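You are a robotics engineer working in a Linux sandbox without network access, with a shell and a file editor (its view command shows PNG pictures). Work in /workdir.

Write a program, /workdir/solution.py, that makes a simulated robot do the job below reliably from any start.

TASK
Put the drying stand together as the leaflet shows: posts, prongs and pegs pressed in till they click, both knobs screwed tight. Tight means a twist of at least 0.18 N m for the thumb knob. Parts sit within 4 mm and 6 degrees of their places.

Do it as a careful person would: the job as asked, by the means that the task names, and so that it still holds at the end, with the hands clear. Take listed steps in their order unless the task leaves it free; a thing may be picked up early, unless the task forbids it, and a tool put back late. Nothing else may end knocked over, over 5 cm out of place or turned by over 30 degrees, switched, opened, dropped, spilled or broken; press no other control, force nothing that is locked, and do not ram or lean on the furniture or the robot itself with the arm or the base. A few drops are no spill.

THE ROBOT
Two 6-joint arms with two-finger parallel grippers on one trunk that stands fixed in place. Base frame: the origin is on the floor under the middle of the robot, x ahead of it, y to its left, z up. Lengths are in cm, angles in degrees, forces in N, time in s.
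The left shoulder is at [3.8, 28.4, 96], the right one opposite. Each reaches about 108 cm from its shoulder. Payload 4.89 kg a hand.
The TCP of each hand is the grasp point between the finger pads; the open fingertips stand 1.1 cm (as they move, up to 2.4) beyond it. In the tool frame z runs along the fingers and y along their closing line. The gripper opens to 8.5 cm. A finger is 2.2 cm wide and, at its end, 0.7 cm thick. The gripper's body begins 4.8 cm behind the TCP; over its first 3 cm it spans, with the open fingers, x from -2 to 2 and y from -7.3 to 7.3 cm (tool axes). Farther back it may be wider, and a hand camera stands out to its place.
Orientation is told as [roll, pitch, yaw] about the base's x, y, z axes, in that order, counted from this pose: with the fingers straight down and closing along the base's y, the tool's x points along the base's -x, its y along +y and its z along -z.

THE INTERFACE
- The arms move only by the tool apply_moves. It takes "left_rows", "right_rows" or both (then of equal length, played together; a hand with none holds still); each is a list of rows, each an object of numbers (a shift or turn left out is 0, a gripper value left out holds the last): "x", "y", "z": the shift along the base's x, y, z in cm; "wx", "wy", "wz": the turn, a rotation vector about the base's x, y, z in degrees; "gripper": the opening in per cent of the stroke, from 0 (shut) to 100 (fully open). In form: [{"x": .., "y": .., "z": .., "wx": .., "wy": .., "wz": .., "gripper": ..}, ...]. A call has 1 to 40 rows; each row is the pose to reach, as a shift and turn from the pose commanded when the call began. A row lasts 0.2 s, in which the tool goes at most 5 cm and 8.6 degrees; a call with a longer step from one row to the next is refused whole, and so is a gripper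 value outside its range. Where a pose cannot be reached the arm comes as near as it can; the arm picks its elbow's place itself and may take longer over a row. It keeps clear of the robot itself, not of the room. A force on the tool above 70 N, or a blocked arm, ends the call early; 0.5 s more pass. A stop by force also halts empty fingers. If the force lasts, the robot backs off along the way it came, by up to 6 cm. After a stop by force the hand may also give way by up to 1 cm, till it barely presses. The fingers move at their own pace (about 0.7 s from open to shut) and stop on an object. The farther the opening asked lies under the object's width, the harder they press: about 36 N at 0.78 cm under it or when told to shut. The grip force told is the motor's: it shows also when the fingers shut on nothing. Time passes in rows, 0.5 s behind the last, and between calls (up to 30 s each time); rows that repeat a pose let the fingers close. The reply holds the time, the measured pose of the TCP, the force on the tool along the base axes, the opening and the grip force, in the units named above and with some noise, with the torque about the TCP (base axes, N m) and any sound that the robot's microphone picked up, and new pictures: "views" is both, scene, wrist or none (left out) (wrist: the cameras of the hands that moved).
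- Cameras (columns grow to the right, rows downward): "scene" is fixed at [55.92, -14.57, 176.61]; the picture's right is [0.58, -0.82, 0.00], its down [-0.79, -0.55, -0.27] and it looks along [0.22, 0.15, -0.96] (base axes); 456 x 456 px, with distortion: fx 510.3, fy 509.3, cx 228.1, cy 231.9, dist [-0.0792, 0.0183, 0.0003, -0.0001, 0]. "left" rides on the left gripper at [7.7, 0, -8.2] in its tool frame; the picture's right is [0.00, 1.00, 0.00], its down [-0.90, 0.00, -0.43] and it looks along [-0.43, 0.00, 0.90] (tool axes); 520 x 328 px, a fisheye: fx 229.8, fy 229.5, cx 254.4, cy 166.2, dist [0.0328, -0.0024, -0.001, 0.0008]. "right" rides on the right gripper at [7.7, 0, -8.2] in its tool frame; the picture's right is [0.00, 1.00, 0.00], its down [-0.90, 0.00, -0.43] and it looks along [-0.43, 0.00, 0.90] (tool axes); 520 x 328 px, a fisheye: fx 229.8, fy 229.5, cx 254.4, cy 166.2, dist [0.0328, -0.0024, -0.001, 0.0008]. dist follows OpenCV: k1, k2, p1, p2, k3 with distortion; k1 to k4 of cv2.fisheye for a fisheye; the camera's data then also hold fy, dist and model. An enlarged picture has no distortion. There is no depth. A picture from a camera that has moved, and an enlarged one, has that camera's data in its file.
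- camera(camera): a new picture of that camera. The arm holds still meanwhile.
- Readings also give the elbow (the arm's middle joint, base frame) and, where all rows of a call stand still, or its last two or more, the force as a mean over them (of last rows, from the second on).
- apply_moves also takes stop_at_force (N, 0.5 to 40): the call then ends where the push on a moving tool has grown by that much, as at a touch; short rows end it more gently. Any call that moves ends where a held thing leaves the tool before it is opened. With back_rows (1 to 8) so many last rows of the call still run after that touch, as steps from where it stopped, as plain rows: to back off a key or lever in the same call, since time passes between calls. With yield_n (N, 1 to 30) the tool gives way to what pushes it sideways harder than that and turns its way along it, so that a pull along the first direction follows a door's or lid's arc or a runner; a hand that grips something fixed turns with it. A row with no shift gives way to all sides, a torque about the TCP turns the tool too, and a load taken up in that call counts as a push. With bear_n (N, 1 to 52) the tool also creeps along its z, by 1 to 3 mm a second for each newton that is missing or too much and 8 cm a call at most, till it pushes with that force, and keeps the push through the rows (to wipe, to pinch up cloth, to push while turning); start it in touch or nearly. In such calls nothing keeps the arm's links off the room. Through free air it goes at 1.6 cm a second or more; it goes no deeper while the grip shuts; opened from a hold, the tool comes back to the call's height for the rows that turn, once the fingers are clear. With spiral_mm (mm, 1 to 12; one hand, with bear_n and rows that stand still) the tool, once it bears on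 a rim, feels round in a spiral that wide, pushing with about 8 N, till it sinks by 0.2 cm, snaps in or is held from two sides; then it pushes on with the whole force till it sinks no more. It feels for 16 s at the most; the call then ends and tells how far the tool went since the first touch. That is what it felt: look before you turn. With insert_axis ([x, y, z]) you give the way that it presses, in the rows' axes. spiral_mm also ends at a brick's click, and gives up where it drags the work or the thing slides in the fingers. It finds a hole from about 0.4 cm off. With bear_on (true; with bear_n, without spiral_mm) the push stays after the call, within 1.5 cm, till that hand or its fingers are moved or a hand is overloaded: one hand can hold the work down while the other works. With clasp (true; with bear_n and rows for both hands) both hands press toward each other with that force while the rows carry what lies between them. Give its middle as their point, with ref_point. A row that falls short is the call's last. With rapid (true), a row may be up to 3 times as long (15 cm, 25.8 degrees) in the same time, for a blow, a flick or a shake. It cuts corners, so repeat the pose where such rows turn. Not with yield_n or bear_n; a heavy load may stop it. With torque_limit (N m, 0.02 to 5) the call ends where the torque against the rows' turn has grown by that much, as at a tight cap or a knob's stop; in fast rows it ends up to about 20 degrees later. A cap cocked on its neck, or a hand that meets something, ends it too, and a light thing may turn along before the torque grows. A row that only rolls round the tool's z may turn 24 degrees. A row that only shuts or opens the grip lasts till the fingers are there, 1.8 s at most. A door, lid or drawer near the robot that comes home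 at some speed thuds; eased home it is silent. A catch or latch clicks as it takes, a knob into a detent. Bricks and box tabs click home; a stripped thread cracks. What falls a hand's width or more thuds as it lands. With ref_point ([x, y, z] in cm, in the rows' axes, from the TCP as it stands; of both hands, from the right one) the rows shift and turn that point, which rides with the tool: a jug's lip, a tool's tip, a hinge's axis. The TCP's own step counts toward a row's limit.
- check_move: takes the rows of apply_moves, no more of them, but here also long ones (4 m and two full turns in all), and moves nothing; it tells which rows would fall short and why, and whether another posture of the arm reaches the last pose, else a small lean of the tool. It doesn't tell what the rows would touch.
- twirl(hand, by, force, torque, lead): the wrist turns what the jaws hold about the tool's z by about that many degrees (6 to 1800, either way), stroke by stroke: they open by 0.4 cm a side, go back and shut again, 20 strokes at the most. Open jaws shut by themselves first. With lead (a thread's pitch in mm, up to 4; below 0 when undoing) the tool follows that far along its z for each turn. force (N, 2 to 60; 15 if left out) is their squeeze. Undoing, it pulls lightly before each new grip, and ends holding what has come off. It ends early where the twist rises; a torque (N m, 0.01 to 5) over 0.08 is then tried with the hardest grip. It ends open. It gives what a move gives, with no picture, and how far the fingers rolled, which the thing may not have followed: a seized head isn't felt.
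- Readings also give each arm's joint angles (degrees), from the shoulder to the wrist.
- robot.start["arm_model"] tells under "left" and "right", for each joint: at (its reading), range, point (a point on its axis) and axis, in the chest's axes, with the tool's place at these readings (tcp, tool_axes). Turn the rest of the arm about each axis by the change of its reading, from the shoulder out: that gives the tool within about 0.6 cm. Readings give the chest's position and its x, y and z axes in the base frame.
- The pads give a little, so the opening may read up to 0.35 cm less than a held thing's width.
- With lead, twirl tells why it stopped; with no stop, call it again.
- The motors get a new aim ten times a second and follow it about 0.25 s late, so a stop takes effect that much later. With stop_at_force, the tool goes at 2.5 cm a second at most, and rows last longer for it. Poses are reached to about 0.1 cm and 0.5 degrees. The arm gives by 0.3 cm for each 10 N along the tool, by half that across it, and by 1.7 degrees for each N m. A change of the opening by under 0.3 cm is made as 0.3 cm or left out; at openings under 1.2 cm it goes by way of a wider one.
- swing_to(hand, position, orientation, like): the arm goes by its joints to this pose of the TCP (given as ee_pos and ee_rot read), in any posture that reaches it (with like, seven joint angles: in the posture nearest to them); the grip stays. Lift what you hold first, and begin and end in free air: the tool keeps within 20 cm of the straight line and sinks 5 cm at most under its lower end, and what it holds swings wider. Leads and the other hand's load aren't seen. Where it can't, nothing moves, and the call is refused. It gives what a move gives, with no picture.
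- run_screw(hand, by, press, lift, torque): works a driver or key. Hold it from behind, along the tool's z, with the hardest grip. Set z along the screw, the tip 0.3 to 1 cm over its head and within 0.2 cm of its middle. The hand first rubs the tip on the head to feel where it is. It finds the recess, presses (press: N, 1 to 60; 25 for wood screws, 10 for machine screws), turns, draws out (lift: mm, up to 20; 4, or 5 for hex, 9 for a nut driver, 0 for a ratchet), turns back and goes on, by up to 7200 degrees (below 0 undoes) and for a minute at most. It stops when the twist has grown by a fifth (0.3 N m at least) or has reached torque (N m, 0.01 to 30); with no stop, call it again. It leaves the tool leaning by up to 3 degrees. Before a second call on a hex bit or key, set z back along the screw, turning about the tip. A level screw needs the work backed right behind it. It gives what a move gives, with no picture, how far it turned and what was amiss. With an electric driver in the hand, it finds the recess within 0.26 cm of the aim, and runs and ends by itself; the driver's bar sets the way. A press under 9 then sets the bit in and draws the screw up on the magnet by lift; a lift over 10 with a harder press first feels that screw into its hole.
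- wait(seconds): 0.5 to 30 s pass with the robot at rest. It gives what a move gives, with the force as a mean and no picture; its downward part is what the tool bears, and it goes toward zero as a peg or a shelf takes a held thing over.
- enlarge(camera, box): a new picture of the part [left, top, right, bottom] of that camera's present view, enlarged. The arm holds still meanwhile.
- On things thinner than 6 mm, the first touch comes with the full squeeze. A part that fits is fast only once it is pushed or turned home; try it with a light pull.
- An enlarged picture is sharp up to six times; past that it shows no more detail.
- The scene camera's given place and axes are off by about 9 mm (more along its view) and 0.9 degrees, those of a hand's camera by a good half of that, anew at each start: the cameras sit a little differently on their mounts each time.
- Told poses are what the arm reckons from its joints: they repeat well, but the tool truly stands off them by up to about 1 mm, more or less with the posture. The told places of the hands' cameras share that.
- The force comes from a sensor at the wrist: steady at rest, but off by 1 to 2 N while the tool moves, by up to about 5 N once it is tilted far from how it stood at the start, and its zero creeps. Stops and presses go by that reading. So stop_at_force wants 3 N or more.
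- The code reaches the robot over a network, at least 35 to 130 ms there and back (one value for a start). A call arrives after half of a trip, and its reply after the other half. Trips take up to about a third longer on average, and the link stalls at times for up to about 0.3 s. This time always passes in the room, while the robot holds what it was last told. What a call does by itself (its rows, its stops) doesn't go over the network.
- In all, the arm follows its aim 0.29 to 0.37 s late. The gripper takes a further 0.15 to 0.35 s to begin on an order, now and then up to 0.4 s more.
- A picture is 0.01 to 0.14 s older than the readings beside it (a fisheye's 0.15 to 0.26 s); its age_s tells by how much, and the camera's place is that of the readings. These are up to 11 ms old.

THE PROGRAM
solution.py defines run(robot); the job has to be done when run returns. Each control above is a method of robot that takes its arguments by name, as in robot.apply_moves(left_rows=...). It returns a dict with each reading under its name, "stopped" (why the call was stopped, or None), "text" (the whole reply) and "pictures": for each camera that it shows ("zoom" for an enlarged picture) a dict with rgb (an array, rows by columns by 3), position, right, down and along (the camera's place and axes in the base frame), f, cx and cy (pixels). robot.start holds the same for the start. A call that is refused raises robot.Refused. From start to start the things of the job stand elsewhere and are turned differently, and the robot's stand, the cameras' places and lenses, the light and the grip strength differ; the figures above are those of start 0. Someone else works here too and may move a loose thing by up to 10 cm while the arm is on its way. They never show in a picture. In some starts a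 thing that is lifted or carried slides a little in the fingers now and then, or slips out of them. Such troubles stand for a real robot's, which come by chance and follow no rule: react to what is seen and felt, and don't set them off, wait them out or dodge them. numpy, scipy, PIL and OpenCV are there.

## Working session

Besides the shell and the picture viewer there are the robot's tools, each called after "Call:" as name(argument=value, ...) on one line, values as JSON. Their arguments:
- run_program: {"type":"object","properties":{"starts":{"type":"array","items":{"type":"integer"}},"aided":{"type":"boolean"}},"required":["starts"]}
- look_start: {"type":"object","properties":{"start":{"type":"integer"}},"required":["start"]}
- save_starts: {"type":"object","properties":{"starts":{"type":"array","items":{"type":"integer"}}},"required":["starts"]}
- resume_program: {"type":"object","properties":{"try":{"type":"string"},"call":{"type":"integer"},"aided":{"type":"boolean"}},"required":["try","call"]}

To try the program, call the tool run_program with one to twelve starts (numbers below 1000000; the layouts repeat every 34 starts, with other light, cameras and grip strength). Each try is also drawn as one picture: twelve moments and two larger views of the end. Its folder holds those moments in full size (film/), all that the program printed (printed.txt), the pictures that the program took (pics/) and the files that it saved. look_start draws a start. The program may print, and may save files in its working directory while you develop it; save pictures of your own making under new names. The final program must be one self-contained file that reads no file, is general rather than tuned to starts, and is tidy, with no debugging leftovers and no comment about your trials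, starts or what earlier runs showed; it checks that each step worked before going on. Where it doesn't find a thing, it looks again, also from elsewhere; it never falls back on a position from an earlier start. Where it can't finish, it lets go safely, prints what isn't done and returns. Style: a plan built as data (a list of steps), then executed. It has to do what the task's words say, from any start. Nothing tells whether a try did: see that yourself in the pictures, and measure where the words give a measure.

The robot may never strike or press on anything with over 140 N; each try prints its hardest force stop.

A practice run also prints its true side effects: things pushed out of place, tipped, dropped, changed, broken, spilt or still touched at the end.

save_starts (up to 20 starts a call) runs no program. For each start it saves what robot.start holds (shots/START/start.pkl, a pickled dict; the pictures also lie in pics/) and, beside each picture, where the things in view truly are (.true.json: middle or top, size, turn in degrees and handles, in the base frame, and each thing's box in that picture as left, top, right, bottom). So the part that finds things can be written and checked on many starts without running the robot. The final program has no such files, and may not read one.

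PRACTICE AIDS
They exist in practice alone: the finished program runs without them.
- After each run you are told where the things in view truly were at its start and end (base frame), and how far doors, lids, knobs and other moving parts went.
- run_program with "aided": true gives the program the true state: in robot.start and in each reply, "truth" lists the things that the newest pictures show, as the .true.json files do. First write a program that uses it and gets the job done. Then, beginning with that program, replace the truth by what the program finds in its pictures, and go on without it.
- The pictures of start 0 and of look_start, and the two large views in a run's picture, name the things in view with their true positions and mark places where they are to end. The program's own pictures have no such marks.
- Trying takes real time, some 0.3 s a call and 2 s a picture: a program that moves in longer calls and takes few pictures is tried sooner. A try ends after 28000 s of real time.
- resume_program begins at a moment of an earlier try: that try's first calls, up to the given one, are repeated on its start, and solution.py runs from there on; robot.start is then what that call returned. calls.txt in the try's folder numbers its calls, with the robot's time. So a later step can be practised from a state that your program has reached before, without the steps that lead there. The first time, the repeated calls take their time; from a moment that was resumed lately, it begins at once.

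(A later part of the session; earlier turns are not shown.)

```bash
cd /workdir; cat src/85_fitting.py; cat src/90_plan.py
```

```text
# ---------------------------------------------------------------------------- fitting the parts

TRIAL_OFFSETS = np.array([(0, 0, 0), (1, 0, 0), (-1, 0, 0), (0, 1, 0), (0, -1, 0), (2, 0, 0), (-2, 0, 0)])
DEEPEST = 1.8
HARDEST_PRESS = 32
LANDING = 0.785
ADVANCE = 0.125 / 360
LAST_STRETCH = 170
TIGHT, HOLD_DOWN = 0.25, 14


def line_up(cell, hand, step):
    """Hover over a step's seat and measure the base from there; gives the visit and the part's goal."""
    base = cell.base
    visit, frame, (wide, close) = hover(cell, hand, step.goal(base))
    seat = inverse(base.pose) @ frame
    if not track_base(cell, [wide]):
        cell.forget(base)
        raise Trouble("the base is not where it was")
    if step.shape in (*RODS, HOLDER):
        loose = sliding(base, 0.1, 0.005, grazing([close]))
        refine({base: loose}, [close], cell.things, (0.15, 0.08, 0.05))
    cell.follow_base()
    square_up(cell, hand, base.pose @ seat)
    cell.body.tare(hand)
    return visit, base.pose @ seat


def correct_by_touch(cell, hand, excess):
    """Correct the held part's model by a touch that has shown its foot to be lower by excess.

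    The error lies mostly along the camera's line of sight, and a long part swings with it.
    """
    part, tool = cell.carried(hand), cell.body.tool(hand)
    foot = part.pose[:3, 3]
    sight, lever = unit(foot - place(tool, CAMERA)), foot - place(part.pose, part.hinge)
    shift = -excess * (sight[2] * sight + 0.04 * UP) / (sight[2] ** 2 + 0.04)
    swing = np.degrees(np.cross(lever, shift)) / (lever @ lever + 36)
    part.grip = inverse(shifted(turned(part.pose, swing, foot), shift)) @ tool


def lift_out(cell, hand, step, why):
    """Take the held part out of its seat again, and give up this attempt."""
    cell.held[hand].seat = None
    cell.body.shift(hand, (step.rim + 1.5) * UP, step=0.3, stop_at_force=2 * TOUCH)
    raise Trouble(f"the {step.shape.name} {why}")


def ease_in(cell, hand, point, inside):
    """Bear on the held part, giving way to the slope of a rim; gives how high over a point its foot ends."""
    for _ in range(8):
        if cell.carried(hand).pose[2, 3] - point[2] > inside:
            cell.body.bear_more(hand, max(2 * TOUCH - cell.body.bearing(hand), 0))
    cell.body.relax(hand)
    return cell.carried(hand).pose[2, 3] - point[2]


def insert(cell, hand, step):
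    """Lower the held part past the rim of its seat, trying round about in small steps."""
    _, frame = line_up(cell, hand, step)
    part, play = cell.held[hand], 0.045 if step.shape is POST else 0.12
    seen_grip, inside = part.grip, min(step.rim - 0.45, 1.1)
    points = itertools.cycle(place(frame, play * TRIAL_OFFSETS))
    point = next(points)
    for trial in range(len(TRIAL_OFFSETS) + 2):
        height = come_down(cell, hand, point, step.rim, -DEEPEST - 0.2)
        if height < -DEEPEST:
            break
        if height < -0.3:
            correct_by_touch(cell, hand, height)
        if step.shape in RODS and inside < height < step.rim - 0.15:
            height = lower(cell, hand, point, inside - 0.5, 2 * TOUCH)
        if step.shape is HOLDER and inside - 0.1 < height < step.rim + 0.15:
            height = ease_in(cell, hand, point, inside - 0.1)
        if height < inside:
            part.seat = step.seat
            return
        excess = height - step.rim
        if step.shape in RODS and (0.15 if trial else 0) <= abs(excess) < 1.1:
            correct_by_touch(cell, hand, excess)
            cell.body.shift(hand, (0.7 - min(excess, 0)) * UP, step=0.3, stop_at_force=2 * TOUCH)
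            square_up(cell, hand, frame)
        else:
            point = next(points)
    part.grip = seen_grip
    lift_out(cell, hand, step, "does not go in")


def leave(cell, part, step):
    """Let go of the rail or the holder, once it is seen to be down all round."""
    for hand in list(cell.held):
        refit_load(cell, hand, [cell.body.look(hand)])
        if lean(part.pose) > 2.5 or abs(part.pose[2, 3] - TABLE - step.height) > min(0.45, step.rim - 0.45):
            lift_out(cell, hand, step, "has caught on one side")
        let_go(cell, hand)


def reach_seated(cell, part, step):
    """Bring the open fingers of either hand round a part that is in its seat."""
    transfer = plan_transfer(part, step.goal(cell.base), cell.solids(part))
    if not transfer:
        raise Trouble(f"no way to get hold of the {part.shape.name}")
    reach_for(cell, transfer, transfer.leave)
    cell.body.tare(transfer.hand)
    return transfer


def is_fast(body, hand):
    """Whether the held part resists a light pull."""
    body.relax(hand)
    body.bear_more(hand, -6)
    pull = -body.bearing(hand)
    body.bear_more(hand, 6)
    return pull > 2.5


def press(body, hand):
    """Press ever harder, till a catch clicks or the hand sinks; tells whether it has clicked."""
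    start = body.tool(hand)[2, 3]
    for _ in range(16):
        if "snap" in body.heard or body.bearing(hand) > HARDEST_PRESS or body.tool(hand)[2, 3] < start - 1.4:
            break
        body.bear_more(hand, 7 if body.bearing(hand) < 6 else 3.5)
    return "snap" in body.heard


def push_on(cell, part):
    """Push on the top of a part in its seat with the shut fingers, till it clicks or is firmly home."""
    body, expected = cell.body, part.middle
    way = plan_push([place(part.pose, (part.shape.height + 2.2) * UP)], [cell.solids()], 0.5)
    if not way:
        raise Trouble(f"no way to push on the {part.shape.name}")
    hand, above = way
    body.grip(hand, 0)
    cell.travel(hand, above)
    track_base(cell, [body.look(hand)])
    body.shift(hand, part.middle - expected - 0.8 * UP, step=0.4, stop_at_force=TOUCH)
    body.tare(hand)
    body.heard.discard("snap")
    has_touched = body.shift(hand, -2.2 * UP, step=0.13, stop_at_force=TOUCH)
    is_home = has_touched and (press(body, hand) or body.bearing(hand) > HARDEST_PRESS)
    body.relax(hand)
    body.line(hand, above, step=0.5, stop_at_force=15)
    if not is_home:
        raise Trouble(f"the fingers have slid off the {part.shape.name}")


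def press_home(cell, part, step):
    """Press a post, prong or peg into its hole till it clicks: in the fingers, or else on its top."""
    for hand in list(cell.held):
        press(cell.body, hand)
        let_go(cell, hand)
    cell.follow_base()
    if "snap" not in cell.body.heard:
        push_on(cell, part)


def press_again(cell):
    """Push on every post, prong and peg once more; on a post by way of its knob, if it has one."""
    fitted = [part for part in cell.things if part.seat is not None and part.shape in (*RODS, KNOB)]
    for part in fitted:
        if not any(length((other.seat - part.seat)[:2, 3]) < 1 and other.seat[2, 3] > part.seat[2, 3]
                   for other in fitted):
            push_on(cell, part)


def stroke(body, hand, axis, angle, rate, **options):
    """Turn a hand about a knob's axis: clockwise down the thread, or back; gives how far it got."""
    start = body.aim[hand]
    tools = [shifted(turned(start, -turn * UP, axis), -max(turn, 0) * ADVANCE * UP)
             for turn in angle * eased([0, abs(angle) / rate])]
    if body.play(hand, tools + tools[-1:], pressing=True, **options):
        return (180 - turn_between(start, body.aim[hand])[2] - angle / 2) % 360 - 180 + angle / 2
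    return angle


def start_thread(cell, hand, step):
    """Set the held knob on its stud and turn it till the thread has caught, trying round about."""
    body, knob = cell.body, cell.held[hand]
    visit, frame = line_up(cell, hand, step)
    excess = come_down(cell, hand, frame[:3, 3], LANDING, 0.1) - LANDING
    if abs(excess) < 0.3:
        correct_by_touch(cell, hand, excess)
    for offset in TRIAL_OFFSETS:
        axis = place(frame, 0.3 * offset)
        come_down(cell, hand, axis, LANDING, 0.3)
        body.bear(hand, TOUCH)
        gone = stroke(body, hand, axis, 40, 6)
        if is_fast(body, hand):
            gone += stroke(body, hand, axis, min(visit.sweep, 90) - gone, 8)
            knob.seat = shifted(step.seat, (LANDING - gone * ADVANCE) * UP)
            body.grip(hand, opening(KNOB))
            stroke(body, hand, axis, -gone, 8)
            let_go(cell, hand)
            return
        body.shift(hand, 0.7 * UP, step=0.2, stop_at_force=TOUCH)
        stroke(body, hand, axis, -gone, 8)
    lift_out(cell, hand, step, "does not catch its thread")


def twist(body, hand, axis):
    """The torque on a hand about an upright axis."""
    return (body.torque(hand) + np.cross(body.tool(hand)[:3, 3] - axis, body.force(hand)) / 100)[2]


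def tighten(body, hand, axis, sweep, idle):
    """Turn a knob in small steps, holding its post down.

    Gives how far it went, and whether two steps in a row have shown it to be tight.
    """
    body.bear(hand, HOLD_DOWN)
    gone, twists = 0.0, [0.0, 0.0]
    while sweep - gone > 1:
        gone += stroke(body, hand, axis, min(sweep - gone, 8 if twists[-1] < TIGHT / 2 else 3), 4)
        twists.append(twist(body, hand, axis) - idle)
        if min(twists[-2:]) > TIGHT:
            body.pause(hand)
            body.pause(hand)
            return gone, True
    return gone, False


def screw_down(cell, knob, step):
    """Turn a knob on its stud, stroke by stroke, till it is tight."""
    body, transfer = cell.body, reach_seated(cell, knob, step)
    hand, sweep, axis = transfer.hand, transfer.leave.sweep, knob.pose[:3, 3]
    start = shifted(body.aim[hand], -knob.seat[2, 3] * UP)
    left, is_tight, idle = (knob.seat[2, 3] - step.height) / ADVANCE, False, []
    while not is_tight and left > -720:
        idle.append(twist(body, hand, axis))
        close_on(cell, transfer)
        gone = 0.0
        if left > LAST_STRETCH + 20:
            if len(idle) == 1:
                body.bear(hand, TOUCH)
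            gone = stroke(body, hand, axis, min(sweep, left - LAST_STRETCH), 8, torque_limit=TIGHT)
        if gone < sweep - 20:
            more, is_tight = tighten(body, hand, axis, sweep - gone, np.median(idle))
            gone += more
        left -= gone
        knob.seat = shifted(step.seat, max(left, 0) * ADVANCE * UP)
        body.relax(hand)
        body.grip(hand, opening(KNOB))
        stroke(body, hand, axis, -gone, 8)
        body.line(hand, shifted(start, knob.seat[2, 3] * UP))
    let_go(cell, hand)
    if not is_tight:
        cell.forget(knob)
        raise Trouble("the knob does not get tight")


# ---------------------------------------------------------------------------- the job

PATIENCE = 8


@dataclass
class Step:
    """One part to fit: its place and its foot's height on the base, and how high it meets a rim.

    bring gets the held part into that place; fasten finishes the work on it and lets go.
    """
    name: str
    shape: Shape
    spot: tuple
    height: float
    rim: float
    bring: Callable
    fasten: Callable

    @property
    def seat(self):
        return pose((*self.spot, self.height))

    def goal(self, base):
        above = 1.6 if self.shape in (RAIL, HOLDER) else 2.3
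        return Goal(base.pose @ self.seat, self.rim + above, is_screwed=self.shape is KNOB)


def make_plan():
    """The leaflet's steps, in its order."""
    post_foot, pin_foot = BASE_TOP - SOCKET_DEPTH, BASE_TOP - PIN_LENGTH
    rail_foot = post_foot + POST_HEIGHT
    stages = [(POST, SOCKETS, post_foot, SOCKET_DEPTH, insert, press_home),
              (RAIL, [np.mean(SOCKETS, axis=0)], rail_foot, RAIL_HEIGHT + LANDING, insert, leave),
              (KNOB, SOCKETS, rail_foot + RAIL_HEIGHT, LANDING, start_thread, screw_down),
              (PRONG, PRONG_HOLES, pin_foot, PIN_LENGTH, insert, press_home),
              (PEG, PEG_HOLES, pin_foot, PIN_LENGTH, insert, press_home),
              (HOLDER, [RING], RING_FLOOR, RING_HEIGHT, insert, leave)]
    return [Step(f"{shape.name} {number}" if len(spots) > 1 else shape.name, shape, spot, *rest)
            for shape, spots, *rest in stages for number, spot in enumerate(spots, 1)]


def recover(cell):
    """Write off a part that has left the fingers, and let go of one that is in its seat."""
    for hand, part in list(cell.held.items()):
        cell.body.relax(hand)
        if not holds(cell, hand):
            cell.forget(cell.held.pop(hand))
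        elif part.seat is not None:
            let_go(cell, hand)


def attempt(cell, step):
    """Fit one part, and see that it sits."""
    recover(cell)
    take_stock(cell, step)
    cell.body.heard.discard("snap")
    if not cell.in_seat(step):
        step.bring(cell, fetch(cell, step), step)
    part = cell.in_seat(step)
    cell.follow_base()
    step.fasten(cell, part, step)
    part.seat = step.seat
    cell.follow_base()
    nearest = min(HANDS, key=cell.is_parked)
    if not (seen_in_seat(cell, step, [cell.body.look(nearest)], 0.4)
            or seen_in_seat(cell, step, cell.views_of(part.middle, 22, AROUND), 0.4)):
        cell.forget(part)
        raise Trouble(f"the {part.shape.name} does not sit in its place")
    if "pop" in cell.body.heard:
        press_again(cell)
        cell.body.heard.discard("pop")


def clear_away(cell):
    """Put back what a hand still holds, and take both hands out of the way."""
    recover(cell)
    for hand in list(cell.held):
        put_back(cell, hand)
    cell.park()


def persist(action, *arguments):
    """Try an action till it works; gives the last trouble if patience runs out first."""
    patience = PATIENCE
    while True:
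        try:
            return action(*arguments)
        except Trouble as trouble:
            patience -= trouble.weight
            if patience <= 0:
                return trouble


def run(robot):
    cell, plan = Cell(robot), make_plan()
    for hand in HANDS:
        cell.body.grip(hand, opening(POST))
    for index, step in enumerate(plan):
        trouble = persist(attempt, cell, step)
        if trouble:
            print(f"Not done: {', '.join(left.name for left in plan[index:])} ({trouble}).")
            break
    else:
        print("The drying stand is put together.")
    trouble = persist(clear_away, cell)
    if trouble:
        print(f"The hands could not be cleared away: {trouble}.")
```

```bash
cd /workdir; cat src/70_cell.py; cat src/75_finding.py
```

```text
# ---------------------------------------------------------------------------- getting about

PARKED = {"left": tool_pose((42, 40, 108), 0, 0), "right": tool_pose((42, -47, 108), 0, 0)}
NEAREST_WALL, ELBOW_ROOM = 62.0, 49.0
TALLEST = TABLE + 21
SIGHT = unit(np.array([-0.2, 0, 1]))
INVENTORY = {BASE: 1, BOARD: 1, RAIL: 1, HOLDER: 1, KNOB: 2, POST: 2, PRONG: 2, PEG: 2}
UNSEEN = {shape: box((nearest, 140), (-110, 110), (0, top)) for shape, nearest, top in (
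    (BASE, TABLE_EDGE, TALLEST), (POST, TABLE_EDGE, TALLEST), (PRONG, TABLE_EDGE, TABLE + 18),
    (PEG, TABLE_EDGE, TABLE + 12), (HOLDER, TABLE_EDGE, TABLE + 12), (LEAFLET, 100, TABLE + 28))}


class Cell:
    """The robot among the things that it knows of.

    The arms keep to the right of wall, which lies at most ELBOW_ROOM to the left of the base.
    """

    def __init__(self, robot):
        self.body = Body(robot)
        self.things = []
        self.wall = NEAREST_WALL
        self.held = {}
        self.lost = []
        self.scene = self.first_scene = None
        self.taken_from, self.attempts = None, 0
        self.way_out = APPROACH * UP

    def all(self, shape):
        return [thing for thing in self.things if thing.shape.name == shape.name]

    def is_missing(self, shape):
        return len(self.all(shape)) < INVENTORY.get(shape, 1)

    @property
    def base(self):
        return self.all(BASE)[0]

    def in_seat(self, step):
        """The part that is known to be in a step's place, or None."""
        return next((part for part in self.all(step.shape)
                     if part.seat is not None and length(part.seat[:2, 3] - step.spot) < 1), None)

    def follow_base(self):
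        """Keep the fitted parts with the base after it has been measured anew."""
        for thing in self.things:
            if thing.seat is not None:
                thing.pose = self.base.pose @ thing.seat

    def forget(self, *things):
        """Give up the places of things; the board and its rods are only known together."""
        if any(thing.shape in (BOARD, *RODS) for thing in things):
            things += tuple(thing for thing in self.things
                            if thing.is_loose and thing.shape in (BOARD, *RODS))
        self.things = [thing for thing in self.things if thing not in things]
        self.lost = [*things, *self.lost]
        self.scene = None

    def trust(self, thing):
        """How much worse a thing may look than usual, having been given up and found again in one place."""
        return 0.1 * sum(lost is not thing and lost.shape is thing.shape
                         and length(lost.middle - thing.middle) < 1 for lost in self.lost)

    def solids(self, *without):
        """The obstacles: the room, the known things, and the space where tall ones may yet be."""
        without = [*without, *self.held.values()]
        return (ROOM + [box((-25, 140), (self.wall, 140), (0, 200))]
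                + [solid for shape, solid in UNSEEN.items() if self.is_missing(shape)]
                + [solid for thing in self.things if thing not in without for solid in thing.solids])

    def spheres(self, hand):
        """The spheres of a hand and of what it holds, in the tool frame."""
        load = [load_spheres(self.held[hand].shape, self.held[hand].grip)] if hand in self.held else []
        return np.vstack([hand_spheres(self.body.gap(hand)), *load])

    def is_parked(self, hand):
        return length(self.body.tool(hand)[:3, 3] - PARKED[hand][:3, 3]) < 2

    def carried(self, hand):
        """The part in a hand, with its pose brought up to date."""
        part = self.held[hand]
        part.pose = self.body.tool(hand) @ inverse(part.grip)
        return part

    def travel(self, hand, goal):
        """Take a hand, with what it holds, to a pose by a free path, the other arm out of the way."""
        body, other = self.body, HANDS[hand == "left"]
        if goal is not PARKED[hand] and not self.is_parked(other):
            self.travel(other, PARKED[other])
        start, spheres = body.aim[hand], self.spheres(hand)
        solids = [solid for solid in self.solids() + arm_solids(other, body.tool(other))
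                  if solid not in UNSEEN.values() or hand_clearance(start, spheres, [solid]) > 0]
        corners = Router(hand, spheres, solids, start, goal).path()
        if not corners:
            body.shift(hand, 2 * unit(UP - start[:3, 2]), step=0.4, stop_at_force=2 * TOUCH)
            raise Trouble("no free path")
        stopped = body.follow(hand, corners)
        if hand in self.held:
            self.carried(hand)
        if stopped:
            self.scene = None
            raise Trouble(stopped)

    def free_near(self, hand, tool):
        """The nearest pose above or behind this one that the arm reaches with room to spare, or None."""
        home = -outward_to(hand, tool[:3, 3])
        shifts = sorted(itertools.product(range(0, 40, 2), range(0, 20, 2)), key=lambda s: np.hypot(*s))
        tools = np.array([shifted(tool, up * UP + back * home) for back, up in shifts])
        joints = solve(hand, tools)
        room = arm_clearance(hand, joints, self.spheres(hand), self.solids())
        free = np.flatnonzero((room > SAFE + 0.2) & (joints[:, 2] > 22))
        return tools[free[0]] if len(free) else None

    def park(self):
        """Lift each hand out from among the things, and take it beside the table."""
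        for hand in HANDS:
            if self.is_parked(hand):
                continue
            tool, spheres = self.body.aim[hand], self.spheres(hand)
            rise = TALLEST + SAFE - (place(tool, spheres[:, :3])[:, 2] - spheres[:, 3]).min()
            above = self.free_near(hand, shifted(tool, rise * UP)) if rise > 0 else None
            if above is not None:
                self.travel(hand, above)
            self.travel(hand, PARKED[hand])

    def viewpoint(self, hand, point, distance, aside, tilt):
        """A free pose from which the hand's camera sees a point, turned aside from the arm's line.

        If the point is hidden or out of sight from there, the nearest angles that show it are taken.
        """
        line, blind = outward_to(hand, point), []
        screens = [solid for thing in self.things for solid in thing.solids
                   if solid.distance(point[None]) > 0]
        for turn, tip in sorted(itertools.product((0, 20, -20, 40, -40), (0, -15, 15, 30)), key=length):
            tool = tool_pose(point, np.degrees(np.arctan2(line[1], line[0])) + aside + turn, tilt + tip)
            tool = self.free_near(hand, tool @ pose(-CAMERA - distance * SIGHT))
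            if tool is not None:
                eye = place(tool, CAMERA)
                ray = unit(point - eye)
                if ray @ tool[:3, :3] @ SIGHT > 0.94 and all(
                        solid.entry(eye, ray[None]) > length(point - eye) for solid in screens):
                    return tool
                blind.append(tool)
        return blind[0] if blind else None

    def views_of(self, point, distance, angles, hand=None):
        """Pictures of a point from an empty hand's camera, one for each (aside, tilt) in reach."""
        empty = [other for other in HANDS if other not in self.held]
        hand = hand or min(empty, key=lambda other: length(point - PARKED[other][:3, 3])
                           + 25 * self.is_parked(other))
        views = []
        for aside, tilt in angles:
            tool = self.viewpoint(hand, point, distance, aside, tilt)
            if tool is not None:
                self.travel(hand, tool)
                if self.body.gap(hand) < KNOB.width:
                    self.body.grip(hand, opening(KNOB))
                views.append(self.body.look(hand))
        return views


# ---------------------------------------------------------------------------- finding

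WORK_AREA = ((63, 104), (-48, 56))
LEAFLET_AREA = ((90, 116), (-30, 50))
SEARCH_STEPS = {"base": 0.8, "board": 0.8, "leaflet": 0.8, "rail": 0.6, "post": 0.6,
                "prong": 0.5, "peg": 0.5, "knob": 0.35, "holder": 0.3}
AROUND = [(50, 22), (0, -15), (-50, 22)]
FIXED, ASKEW = (0.005,) * 6, (1, 1, 1, 15, 15, 10)
FINE = (0.6, 0.35, 0.2, 0.15)
LIKELY, SURE, NO_FIT = 0.42, 0.55, (0.0, [])


def sliding(thing, shift, turn, rise=0.002):
    """How far a thing that rests on something may be off: along the level, and about the vertical."""
    axes = np.abs(thing.pose[:3, :3].T)
    return (*(axes @ (shift, shift, rise)), *(axes @ (0.005, 0.005, turn)))


def grazing(views):
    """How far the base may seem raised or sunk: seen from low down, that would pass for a shift."""
    return max(0.002, 0.2 * (1 - (max(view.eye[2] for view in views) - TABLE - BASE_TOP) / 14))


def lies(shape):
    """The ways in which a thing may lie, as (shape, roll, level), the usual one first."""
    if not shape.width:
        return [(STOCKED_BOARD, 0, 0.0)] * (shape is BOARD) + [(shape, 0, 0.0)]
    if shape.name == "rail":
        return [(RAIL, 0, 1.1), (RAIL_ON_EDGE, 0, 0.3), (RAIL, 0, BASE_TOP)]
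    return [(shape, roll, level) for roll in (0, shape.lying) for level in (BOARD_TOP, BASE_TOP)]


def hunt(shape, roll, level, view, things, earlier=None):
    """Where in a view, among known things, a thing that lies this way may be, each with its merit.

    Given an earlier picture, only the places that have changed since are tried.
    """
    step, solids = SEARCH_STEPS[shape.name], [solid for thing in things for solid in thing.solids]
    turn = 360 if roll else 360 / shape.symmetry if shape.symmetry else 1
    yaws = np.arange(0, turn, min(30, 500 * step / shape.girth))
    frames = np.array([resting(shape, TABLE + level, yaw, roll) for yaw in yaws])
    shifts = grid(*LEAFLET_AREA if shape is LEAFLET else WORK_AREA, step)
    top = max(solid.at(frames[0]).corners[:, 2].max() for solid in shape.solids)
    shifts = shifts[view.shows(shifts + top * UP, solids)]
    if shape.width:
        shifts = shifts[np.abs(levels_at(shifts, things) - TABLE - level) < 1.9]
    if earlier:
        shifts = shifts[view.differs(earlier, shifts + Thing(shape, frames[0]).middle)]
    if not len(shifts):
        return {}
    centre, spotted = shifts.mean(axis=0), {}
    for score, frame in search(shape, shifted(frames, centre), shifts - centre, [view], step)[:1500]:
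        thing = Thing(shape, frame)
        if (all(length(thing.middle - other.middle) > 2.5 for other in spotted)
                and could_lie(thing, things) and not is_echo(thing, view, things)):
            spotted[thing] = score
        if len(spotted) == 5:
            break
    reaches = np.array([2, 1, 0.5, 0.4]) * step
    shares = {thing: refine({thing: np.maximum(sliding(thing, 1, 3), 0.5)}, [view], things, reaches)[thing]
              for thing in spotted}
    return {thing: share + 2 * spotted[thing] for thing, share in shares.items()
            if share > (0.25 if earlier else 0.4)}


def levels_at(points, things, margin=0.0):
    """The heights of the surfaces at these points: the table's, the board's or the base's."""
    levels = np.full(len(points), TABLE)
    for solid in (solid for thing in things if thing.shape in (BOARD, BASE) for solid in thing.solids):
        if not solid.is_round:
            over = replace(solid, half=solid.half + 99 * UP).distance(points) < margin
            levels[over] = np.maximum(levels[over], solid.corners[:, 2].max())
    return levels


def levels_under(part, things, margin):
    return levels_at(place(part.pose, part.shape.core), things, margin)


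def room_round(part, solids):
    return clearance(place(part.pose, part.shape.core), part.shape.spheres[:, 3], solids)


def could_lie(thing, things):
    """Whether a thing is on the table, and neither floats nor reaches into one of these things."""
    points = place(thing.pose, thing.shape.core)
    lowest = min(solid.corners[:, 2].min() for solid in thing.solids)
    return (thing.middle[0] > TABLE_EDGE and lowest < levels_at(points, things, 1.0).max() + 1.3
            and clearance(points, 0, [solid for other in things for solid in other.solids]) > -0.4)


def is_echo(thing, view, things):
    """Whether most of a thing lies in line with known parts or the ring, whose edges it may have borrowed."""
    rays = unit(place(thing.pose, thing.shape.core) - view.eye)
    hits = [solid.entry(view.eye, rays) for other in things for solid in other.solids
            if other.shape.width or solid.colour == thing.shape.solids[0].colour == "cream"]
    return bool(hits) and np.isfinite(hits).any(axis=0).mean() > 0.65


def guesses(part):
    """The ways in which a spotted part may truly lie, as (shape, roll, yaw)."""
    shape, yaw = part.shape, heading(part.pose)
    if shape.name == "rail":
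        return [(RAIL, 0, yaw), (RAIL_ON_EDGE, 0, yaw)]
    if shape is KNOB:
        return [(KNOB, 0, 0), (KNOB, 180, 0)] + [(KNOB, 90, yaw + turn) for turn in range(0, 360, 45)]
    if lean(part.pose) > 45:
        return [(shape, shape.lying, yaw), (shape, shape.lying, yaw + 180)]
    return [(shape, 0, turn) for turn in (range(0, 90, 18) if shape is POST else [0])]


def askew_guesses(part):
    """The ways in which a part may lean that has been fitted as lying flat."""
    shape, yaw, roll = part.shape, heading(part.pose), lean(part.pose)
    if shape.name == "rail":
        return [(RAIL, tip, yaw) for tip in (0, 25, -25)] + [(RAIL_ON_EDGE, 0, yaw)]
    most = 15 if shape is HOLDER else 25
    return [(shape, roll + tip, yaw + turn)
            for tip in (0, most, -most) for turn in (0, 180 if roll > 45 else 90)]


def measure(part, views, things):
    """The best fit of a loose part near where it was spotted, as (share of its edges that fit, part).

    It is tried lying flat on what is under it and, unless that is even ground, lying askew and
    farther along its length.  Which end of a post is its top shows only by the stud.
    """
    solids = [solid for thing in things for solid in thing.solids]

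    def rated(way, loose):
        share = refine({way: loose}, views, things, (1.2, *FINE))[way]
        share *= room_round(way, solids) > -0.9 - RING_HEIGHT * (way.shape is HOLDER)
        stud = agreement(Thing(STUD, way.pose), views, things) if way.shape is POST else 0
        return share + stud / 2 - 0.05 * (lean(way.pose) > 45), share, way

    def fitted(shape, roll, yaw, loose=None):
        level = levels_under(part, things, 0.1).max()
        way = Thing(shape, shifted(resting(shape, level, yaw, roll), part.middle * (1, 1, 0)))
        frames = [turned(way.pose, turn * 140 / shape.girth * UP, way.middle) for turn in (-1, 0, 1)]
        way.pose = search(shape, frames, grid((-2.8, 2.8), (-2.8, 2.8), 0.4), views, 0.4, things)[0][1]
        return rated(way, loose or sliding(way, 1, 10))

    def best_of(fits):
        return max(fits, key=lambda fit: fit[0])

    merit, share, flat = best_of(fitted(*way) for way in guesses(part))
    near = [solid for thing in things for solid in thing.solids if thing.shape.width or solid.is_round]
    if (np.ptp(np.r_[levels_under(flat, things, 1.0), levels_under(flat, things, -1.0)]) < 0.1
            and room_round(flat, near) > 0.3):
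        return share, flat
    best = best_of(fitted(*way, ASKEW) for way in askew_guesses(flat))
    shape, frame = best[2].shape, best[2].pose
    shifts = np.linspace(-0.2, 0.2, 81)[:, None] * shape.girth * frame[:3, 2 * (shape.name != "rail")]
    best = best_of([best, rated(Thing(shape, search(shape, [frame], shifts, views, 0.4)[0][1]), ASKEW)])
    return best[1:] if best[0] > merit + 0.07 else (share, flat)


def confirm_part(cell, *rivals):
    """Look at a loose part from three sides; gives the best fit for these sightings, as (share, [part])."""
    views = cell.views_of(rivals[0].middle, 20 + rivals[0].shape.girth / 12, AROUND)
    fits = [measure(part, views, cell.things) for part in rivals if len(views) > 1]
    fits = [(share, [part]) for share, part in fits
            if could_lie(part, cell.things) and not all(is_echo(part, view, cell.things) for view in views)]
    return max(fits, key=lambda fit: fit[0], default=NO_FIT)


def confirm_base(cell, base):
    """Measure the base with the hands' cameras, and with it how they sit on their mounts."""
    cell.wall = max(NEAREST_WALL, base.pose[1, 3] + ELBOW_ROOM)
    hands = [hand for hand in HANDS if hand not in cell.held]
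    cameras = [cell.body.cameras[hand] for hand in hands]
    views = [view for hand in hands for view in
             cell.views_of(base.middle, 29, [(-65, 0), (0, 28), (0, -15), (65, 0)], hand)]
    frames = [pose((*base.pose[:2, 3], TABLE), (0, 0, heading(base.pose) + flip + turn))
              for turn in (-2, 0, 2) for flip in (0, 180)]
    mounts = [camera.mount for camera in cameras]
    if views:
        base.pose = search(BASE, frames, grid((-5, 5), (-5, 5), 0.6), views, 0.8)[0][1]
        refine({base: sliding(base, 1, 2)}, views, cell.things, (1.5, 1.0, 0.6, 0.45, 0.45), cameras)
        loose = {base: sliding(base, 0.2, 1)}
        share = refine(loose, views, cell.things, (0.3, 0.3, 0.2, 0.12), cameras)[base]
        if share > SURE:
            return share, [base]
    for camera, mount in zip(cameras, mounts):
        camera.mount = mount
    return NO_FIT


def confirm_board(cell, board):
    """Measure the board, either way round, with the rods that stand in it."""
    views, fits = cell.views_of(board.pose[:3, 3] + UP, 32, [(40, 20), (-40, 20)]), []
    for flip in (0, 180) if views else ():
        frames = [pose((*board.pose[:2, 3], TABLE), (0, 0, heading(board.pose) + flip + turn))
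                  for turn in (-2, 0, 2)]
        stocked = Thing(STOCKED_BOARD,
                        search(STOCKED_BOARD, frames, grid((-4, 4), (-4, 4), 0.5), views, 0.5)[0][1])
        refine({stocked: sliding(stocked, 1, 2)}, views, cell.things, FINE)
        bare, *rods = [Thing(shape, stocked.pose @ slot) for shape, slot in [(BOARD, pose()), *BOARD_SLOTS]]
        shares = refine(dict.fromkeys([bare, *rods], FIXED), views, [*cell.things, bare, *rods], (0.25,))
        rods = [rod for rod in rods if shares[rod] > LIKELY]
        if could_lie(bare, cell.things):
            fits.append((shares[bare] - 0.05 * (1 + bool(flip)) + 0.1 * len(rods), [bare, *rods]))
    return max(fits, key=lambda fit: fit[0], default=NO_FIT)


def align_scene(cell):
    """Learn how the scene camera sits, from the things that the hands' cameras have measured."""
    view, camera = cell.scene, cell.body.cameras["scene"]
    for base in cell.all(BASE):
        score, seen = search(BASE, [base.pose], grid((-7, 7), (-7, 7), 0.4), [view], 0.8)[0]
        if score > 0.3:
            turn = np.cross(unit(seen[:3, 3] - view.eye), unit(base.pose[:3, 3] - view.eye))
            camera.mount = camera.mount + np.r_[0, 0, 0, np.degrees(turn @ view.told[:3, :3])]
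            known = [thing for thing in cell.things if thing.shape in (BASE, BOARD, *RODS)]
            refine(dict.fromkeys(known, FIXED), [view], cell.things, (1.5, 1.2, 0.7, 0.4, 0.2), [camera])


def is_gone(cell, thing, view):
    """Whether a view shows the place of a thing well, and the thing is not in it."""
    if len(visible_outline(thing, view, cell.things, thing.shape.girth / 60)) <= 30:
        return False
    return refine({thing: FIXED}, [view], cell.things, (0.5,))[thing] < 0.2 - cell.trust(thing)


def review(cell):
    """Look over the table with the hands away, and give up the places of things that have moved."""
    cell.park()
    scene = cell.body.look("scene")
    cell.forget(*(thing for thing in cell.things if thing.is_loose and is_gone(cell, thing, scene)))
    cell.scene, cell.first_scene = scene, cell.first_scene or scene


def overviews(cell):
    """Pictures that show much of the table: the scene camera's, then a hand's from high up."""
    yield cell.scene
    review(cell)
    yield cell.scene
    for y, aside in ((-28, 0), (-12, 40), (4, -40), (20, 0), (38, 0)):
        yield from cell.views_of(np.array([86, y, TABLE]), 36, [(aside, 0)])


def sightings(cell, shape):
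    """Where a thing of this shape may be, the likeliest place first; for each, how it may lie there.

    It is first sought where it was given up, and a part then where the table has changed.
    """
    if shape not in RODS:
        yield from [[thing] for thing in cell.lost if thing.shape.name == shape.name
                    and all(length(thing.middle - known.middle) > 2 for known in cell.all(shape))
                    and not is_gone(cell, thing, cell.scene)][:1]
    ways = lies(shape)
    for view in overviews(cell):
        is_later = shape.width and view is cell.scene and view is not cell.first_scene
        for earlier, some in itertools.product([cell.first_scene, None] if is_later else [None],
                                               [ways] if shape in RODS else [ways[:1], ways[1:]]):
            merits = {thing: merit for way in some
                      for thing, merit in hunt(*way, view, cell.things, earlier).items()}
            ranked = sorted(merits, key=merits.get, reverse=True)
            for _ in range((2 if view is cell.scene else 1) + (shape in RODS)):
                near = [thing for thing in ranked
                        if length(thing.middle - ranked[0].middle) < shape.girth / 6]
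                ranked = [thing for thing in ranked if thing not in near]
                kinds = [(thing.shape, lean(thing.pose) > 45) for thing in near]
                if near:
                    yield [near[kinds.index(kind)] for kind in dict.fromkeys(kinds)]


def best_sighting(cell, shape):
    """Look closely at one sighting after another, till a fit is sure or no better one turns up."""
    confirm = {BASE: confirm_base, BOARD: confirm_board}.get(shape, confirm_part)
    best, seen = NO_FIT, []
    for rivals in sightings(cell, shape):
        if sum(length(rivals[0].middle - middle) < 2 for middle in seen) < 2:
            best = max(best, confirm(cell, *rivals), key=lambda fit: fit[0])
            if best[0] > max(LIKELY, SURE - 0.025 * len(seen)):
                break
            seen.append(rivals[0].middle)
    return best


def find(cell, shape):
    """Find one more thing of this shape, and add it to the known ones."""
    share, found = best_sighting(cell, shape)
    if share < LIKELY:
        cell.forget(*(thing for thing in cell.things if thing.is_loose))
        raise Trouble(f"the {shape.name} is nowhere to be seen", weight=3)
    cell.things += found
    if not shape.width:
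        align_scene(cell)


def track_base(cell, views):
    """Measure the base anew, which the work may have pushed a little; tells whether it is seen."""
    base, rise = cell.base, grazing(views)
    base.pose = before = shifted(base.pose, (TABLE - base.pose[2, 3]) * UP)
    stayed = refine({base: sliding(base, 0.2, 0.3, rise)}, views, cell.things, FINE)[base], base.pose
    frames = [before @ yawed(turn) for turn in range(-6, 7, 2)]
    others = [thing for thing in cell.things if thing is not base]
    base.pose = search(BASE, frames, grid((-1.8, 1.8), (-1.8, 1.8), 0.3), views, 0.3, others)[0][1]
    moved = refine({base: sliding(base, 0.5, 2, rise)}, views, cell.things, FINE)[base] - 0.1, base.pose
    share, base.pose = max(stayed, moved, key=lambda way: way[0])
    if share < 0.3:
        base.pose = before
    cell.follow_base()
    return share >= 0.3


def seen_in_seat(cell, step, views, give):
    """The part that these views show in a step's place, within give of its height; or None."""
    track_base(cell, views)
    frame = cell.base.pose @ step.seat
    seen = Thing(step.shape, shifted(frame, give / 3 * UP))
    others = [thing for thing in cell.things if thing is not cell.in_seat(step)]
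    share = refine({seen: (0.2, 0.2, give / 2, 2, 2, 2)}, views, others, (max(give, 0.6), *FINE))[seen]
    off = place(inverse(frame), seen.middle) - seen.hinge
    is_seen = share > (0.48 if step.shape is HOLDER else 0.35)
    if is_seen and length(off[:2]) < 0.4 and abs(off[2]) < give and lean(seen.pose) < 4:
        seen.seat = shifted(step.seat, off[2] * UP)
        return seen
    return None


def take_stock(cell, step):
    """Find every thing whose place is not known; the step's own part may be in its seat."""
    while True:
        if not cell.scene:
            review(cell)
        if cell.all(BOARD) and cell.is_missing(LEAFLET):
            merits = hunt(LEAFLET, 0, 0.0, cell.scene, cell.things)
            cell.things += sorted(merits, key=merits.get)[-1:]
        shape = next(filter(cell.is_missing, INVENTORY), None)
        if not shape:
            return
        part = None
        if shape is step.shape and not cell.in_seat(step):
            middle = place(cell.base.pose @ step.seat, shape.height / 2 * UP)
            part = seen_in_seat(cell, step, cell.views_of(middle, 22, AROUND), 1.1)
        if part:
            cell.things.append(part)
        else:
            find(cell, shape)
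        cell.follow_base()
```

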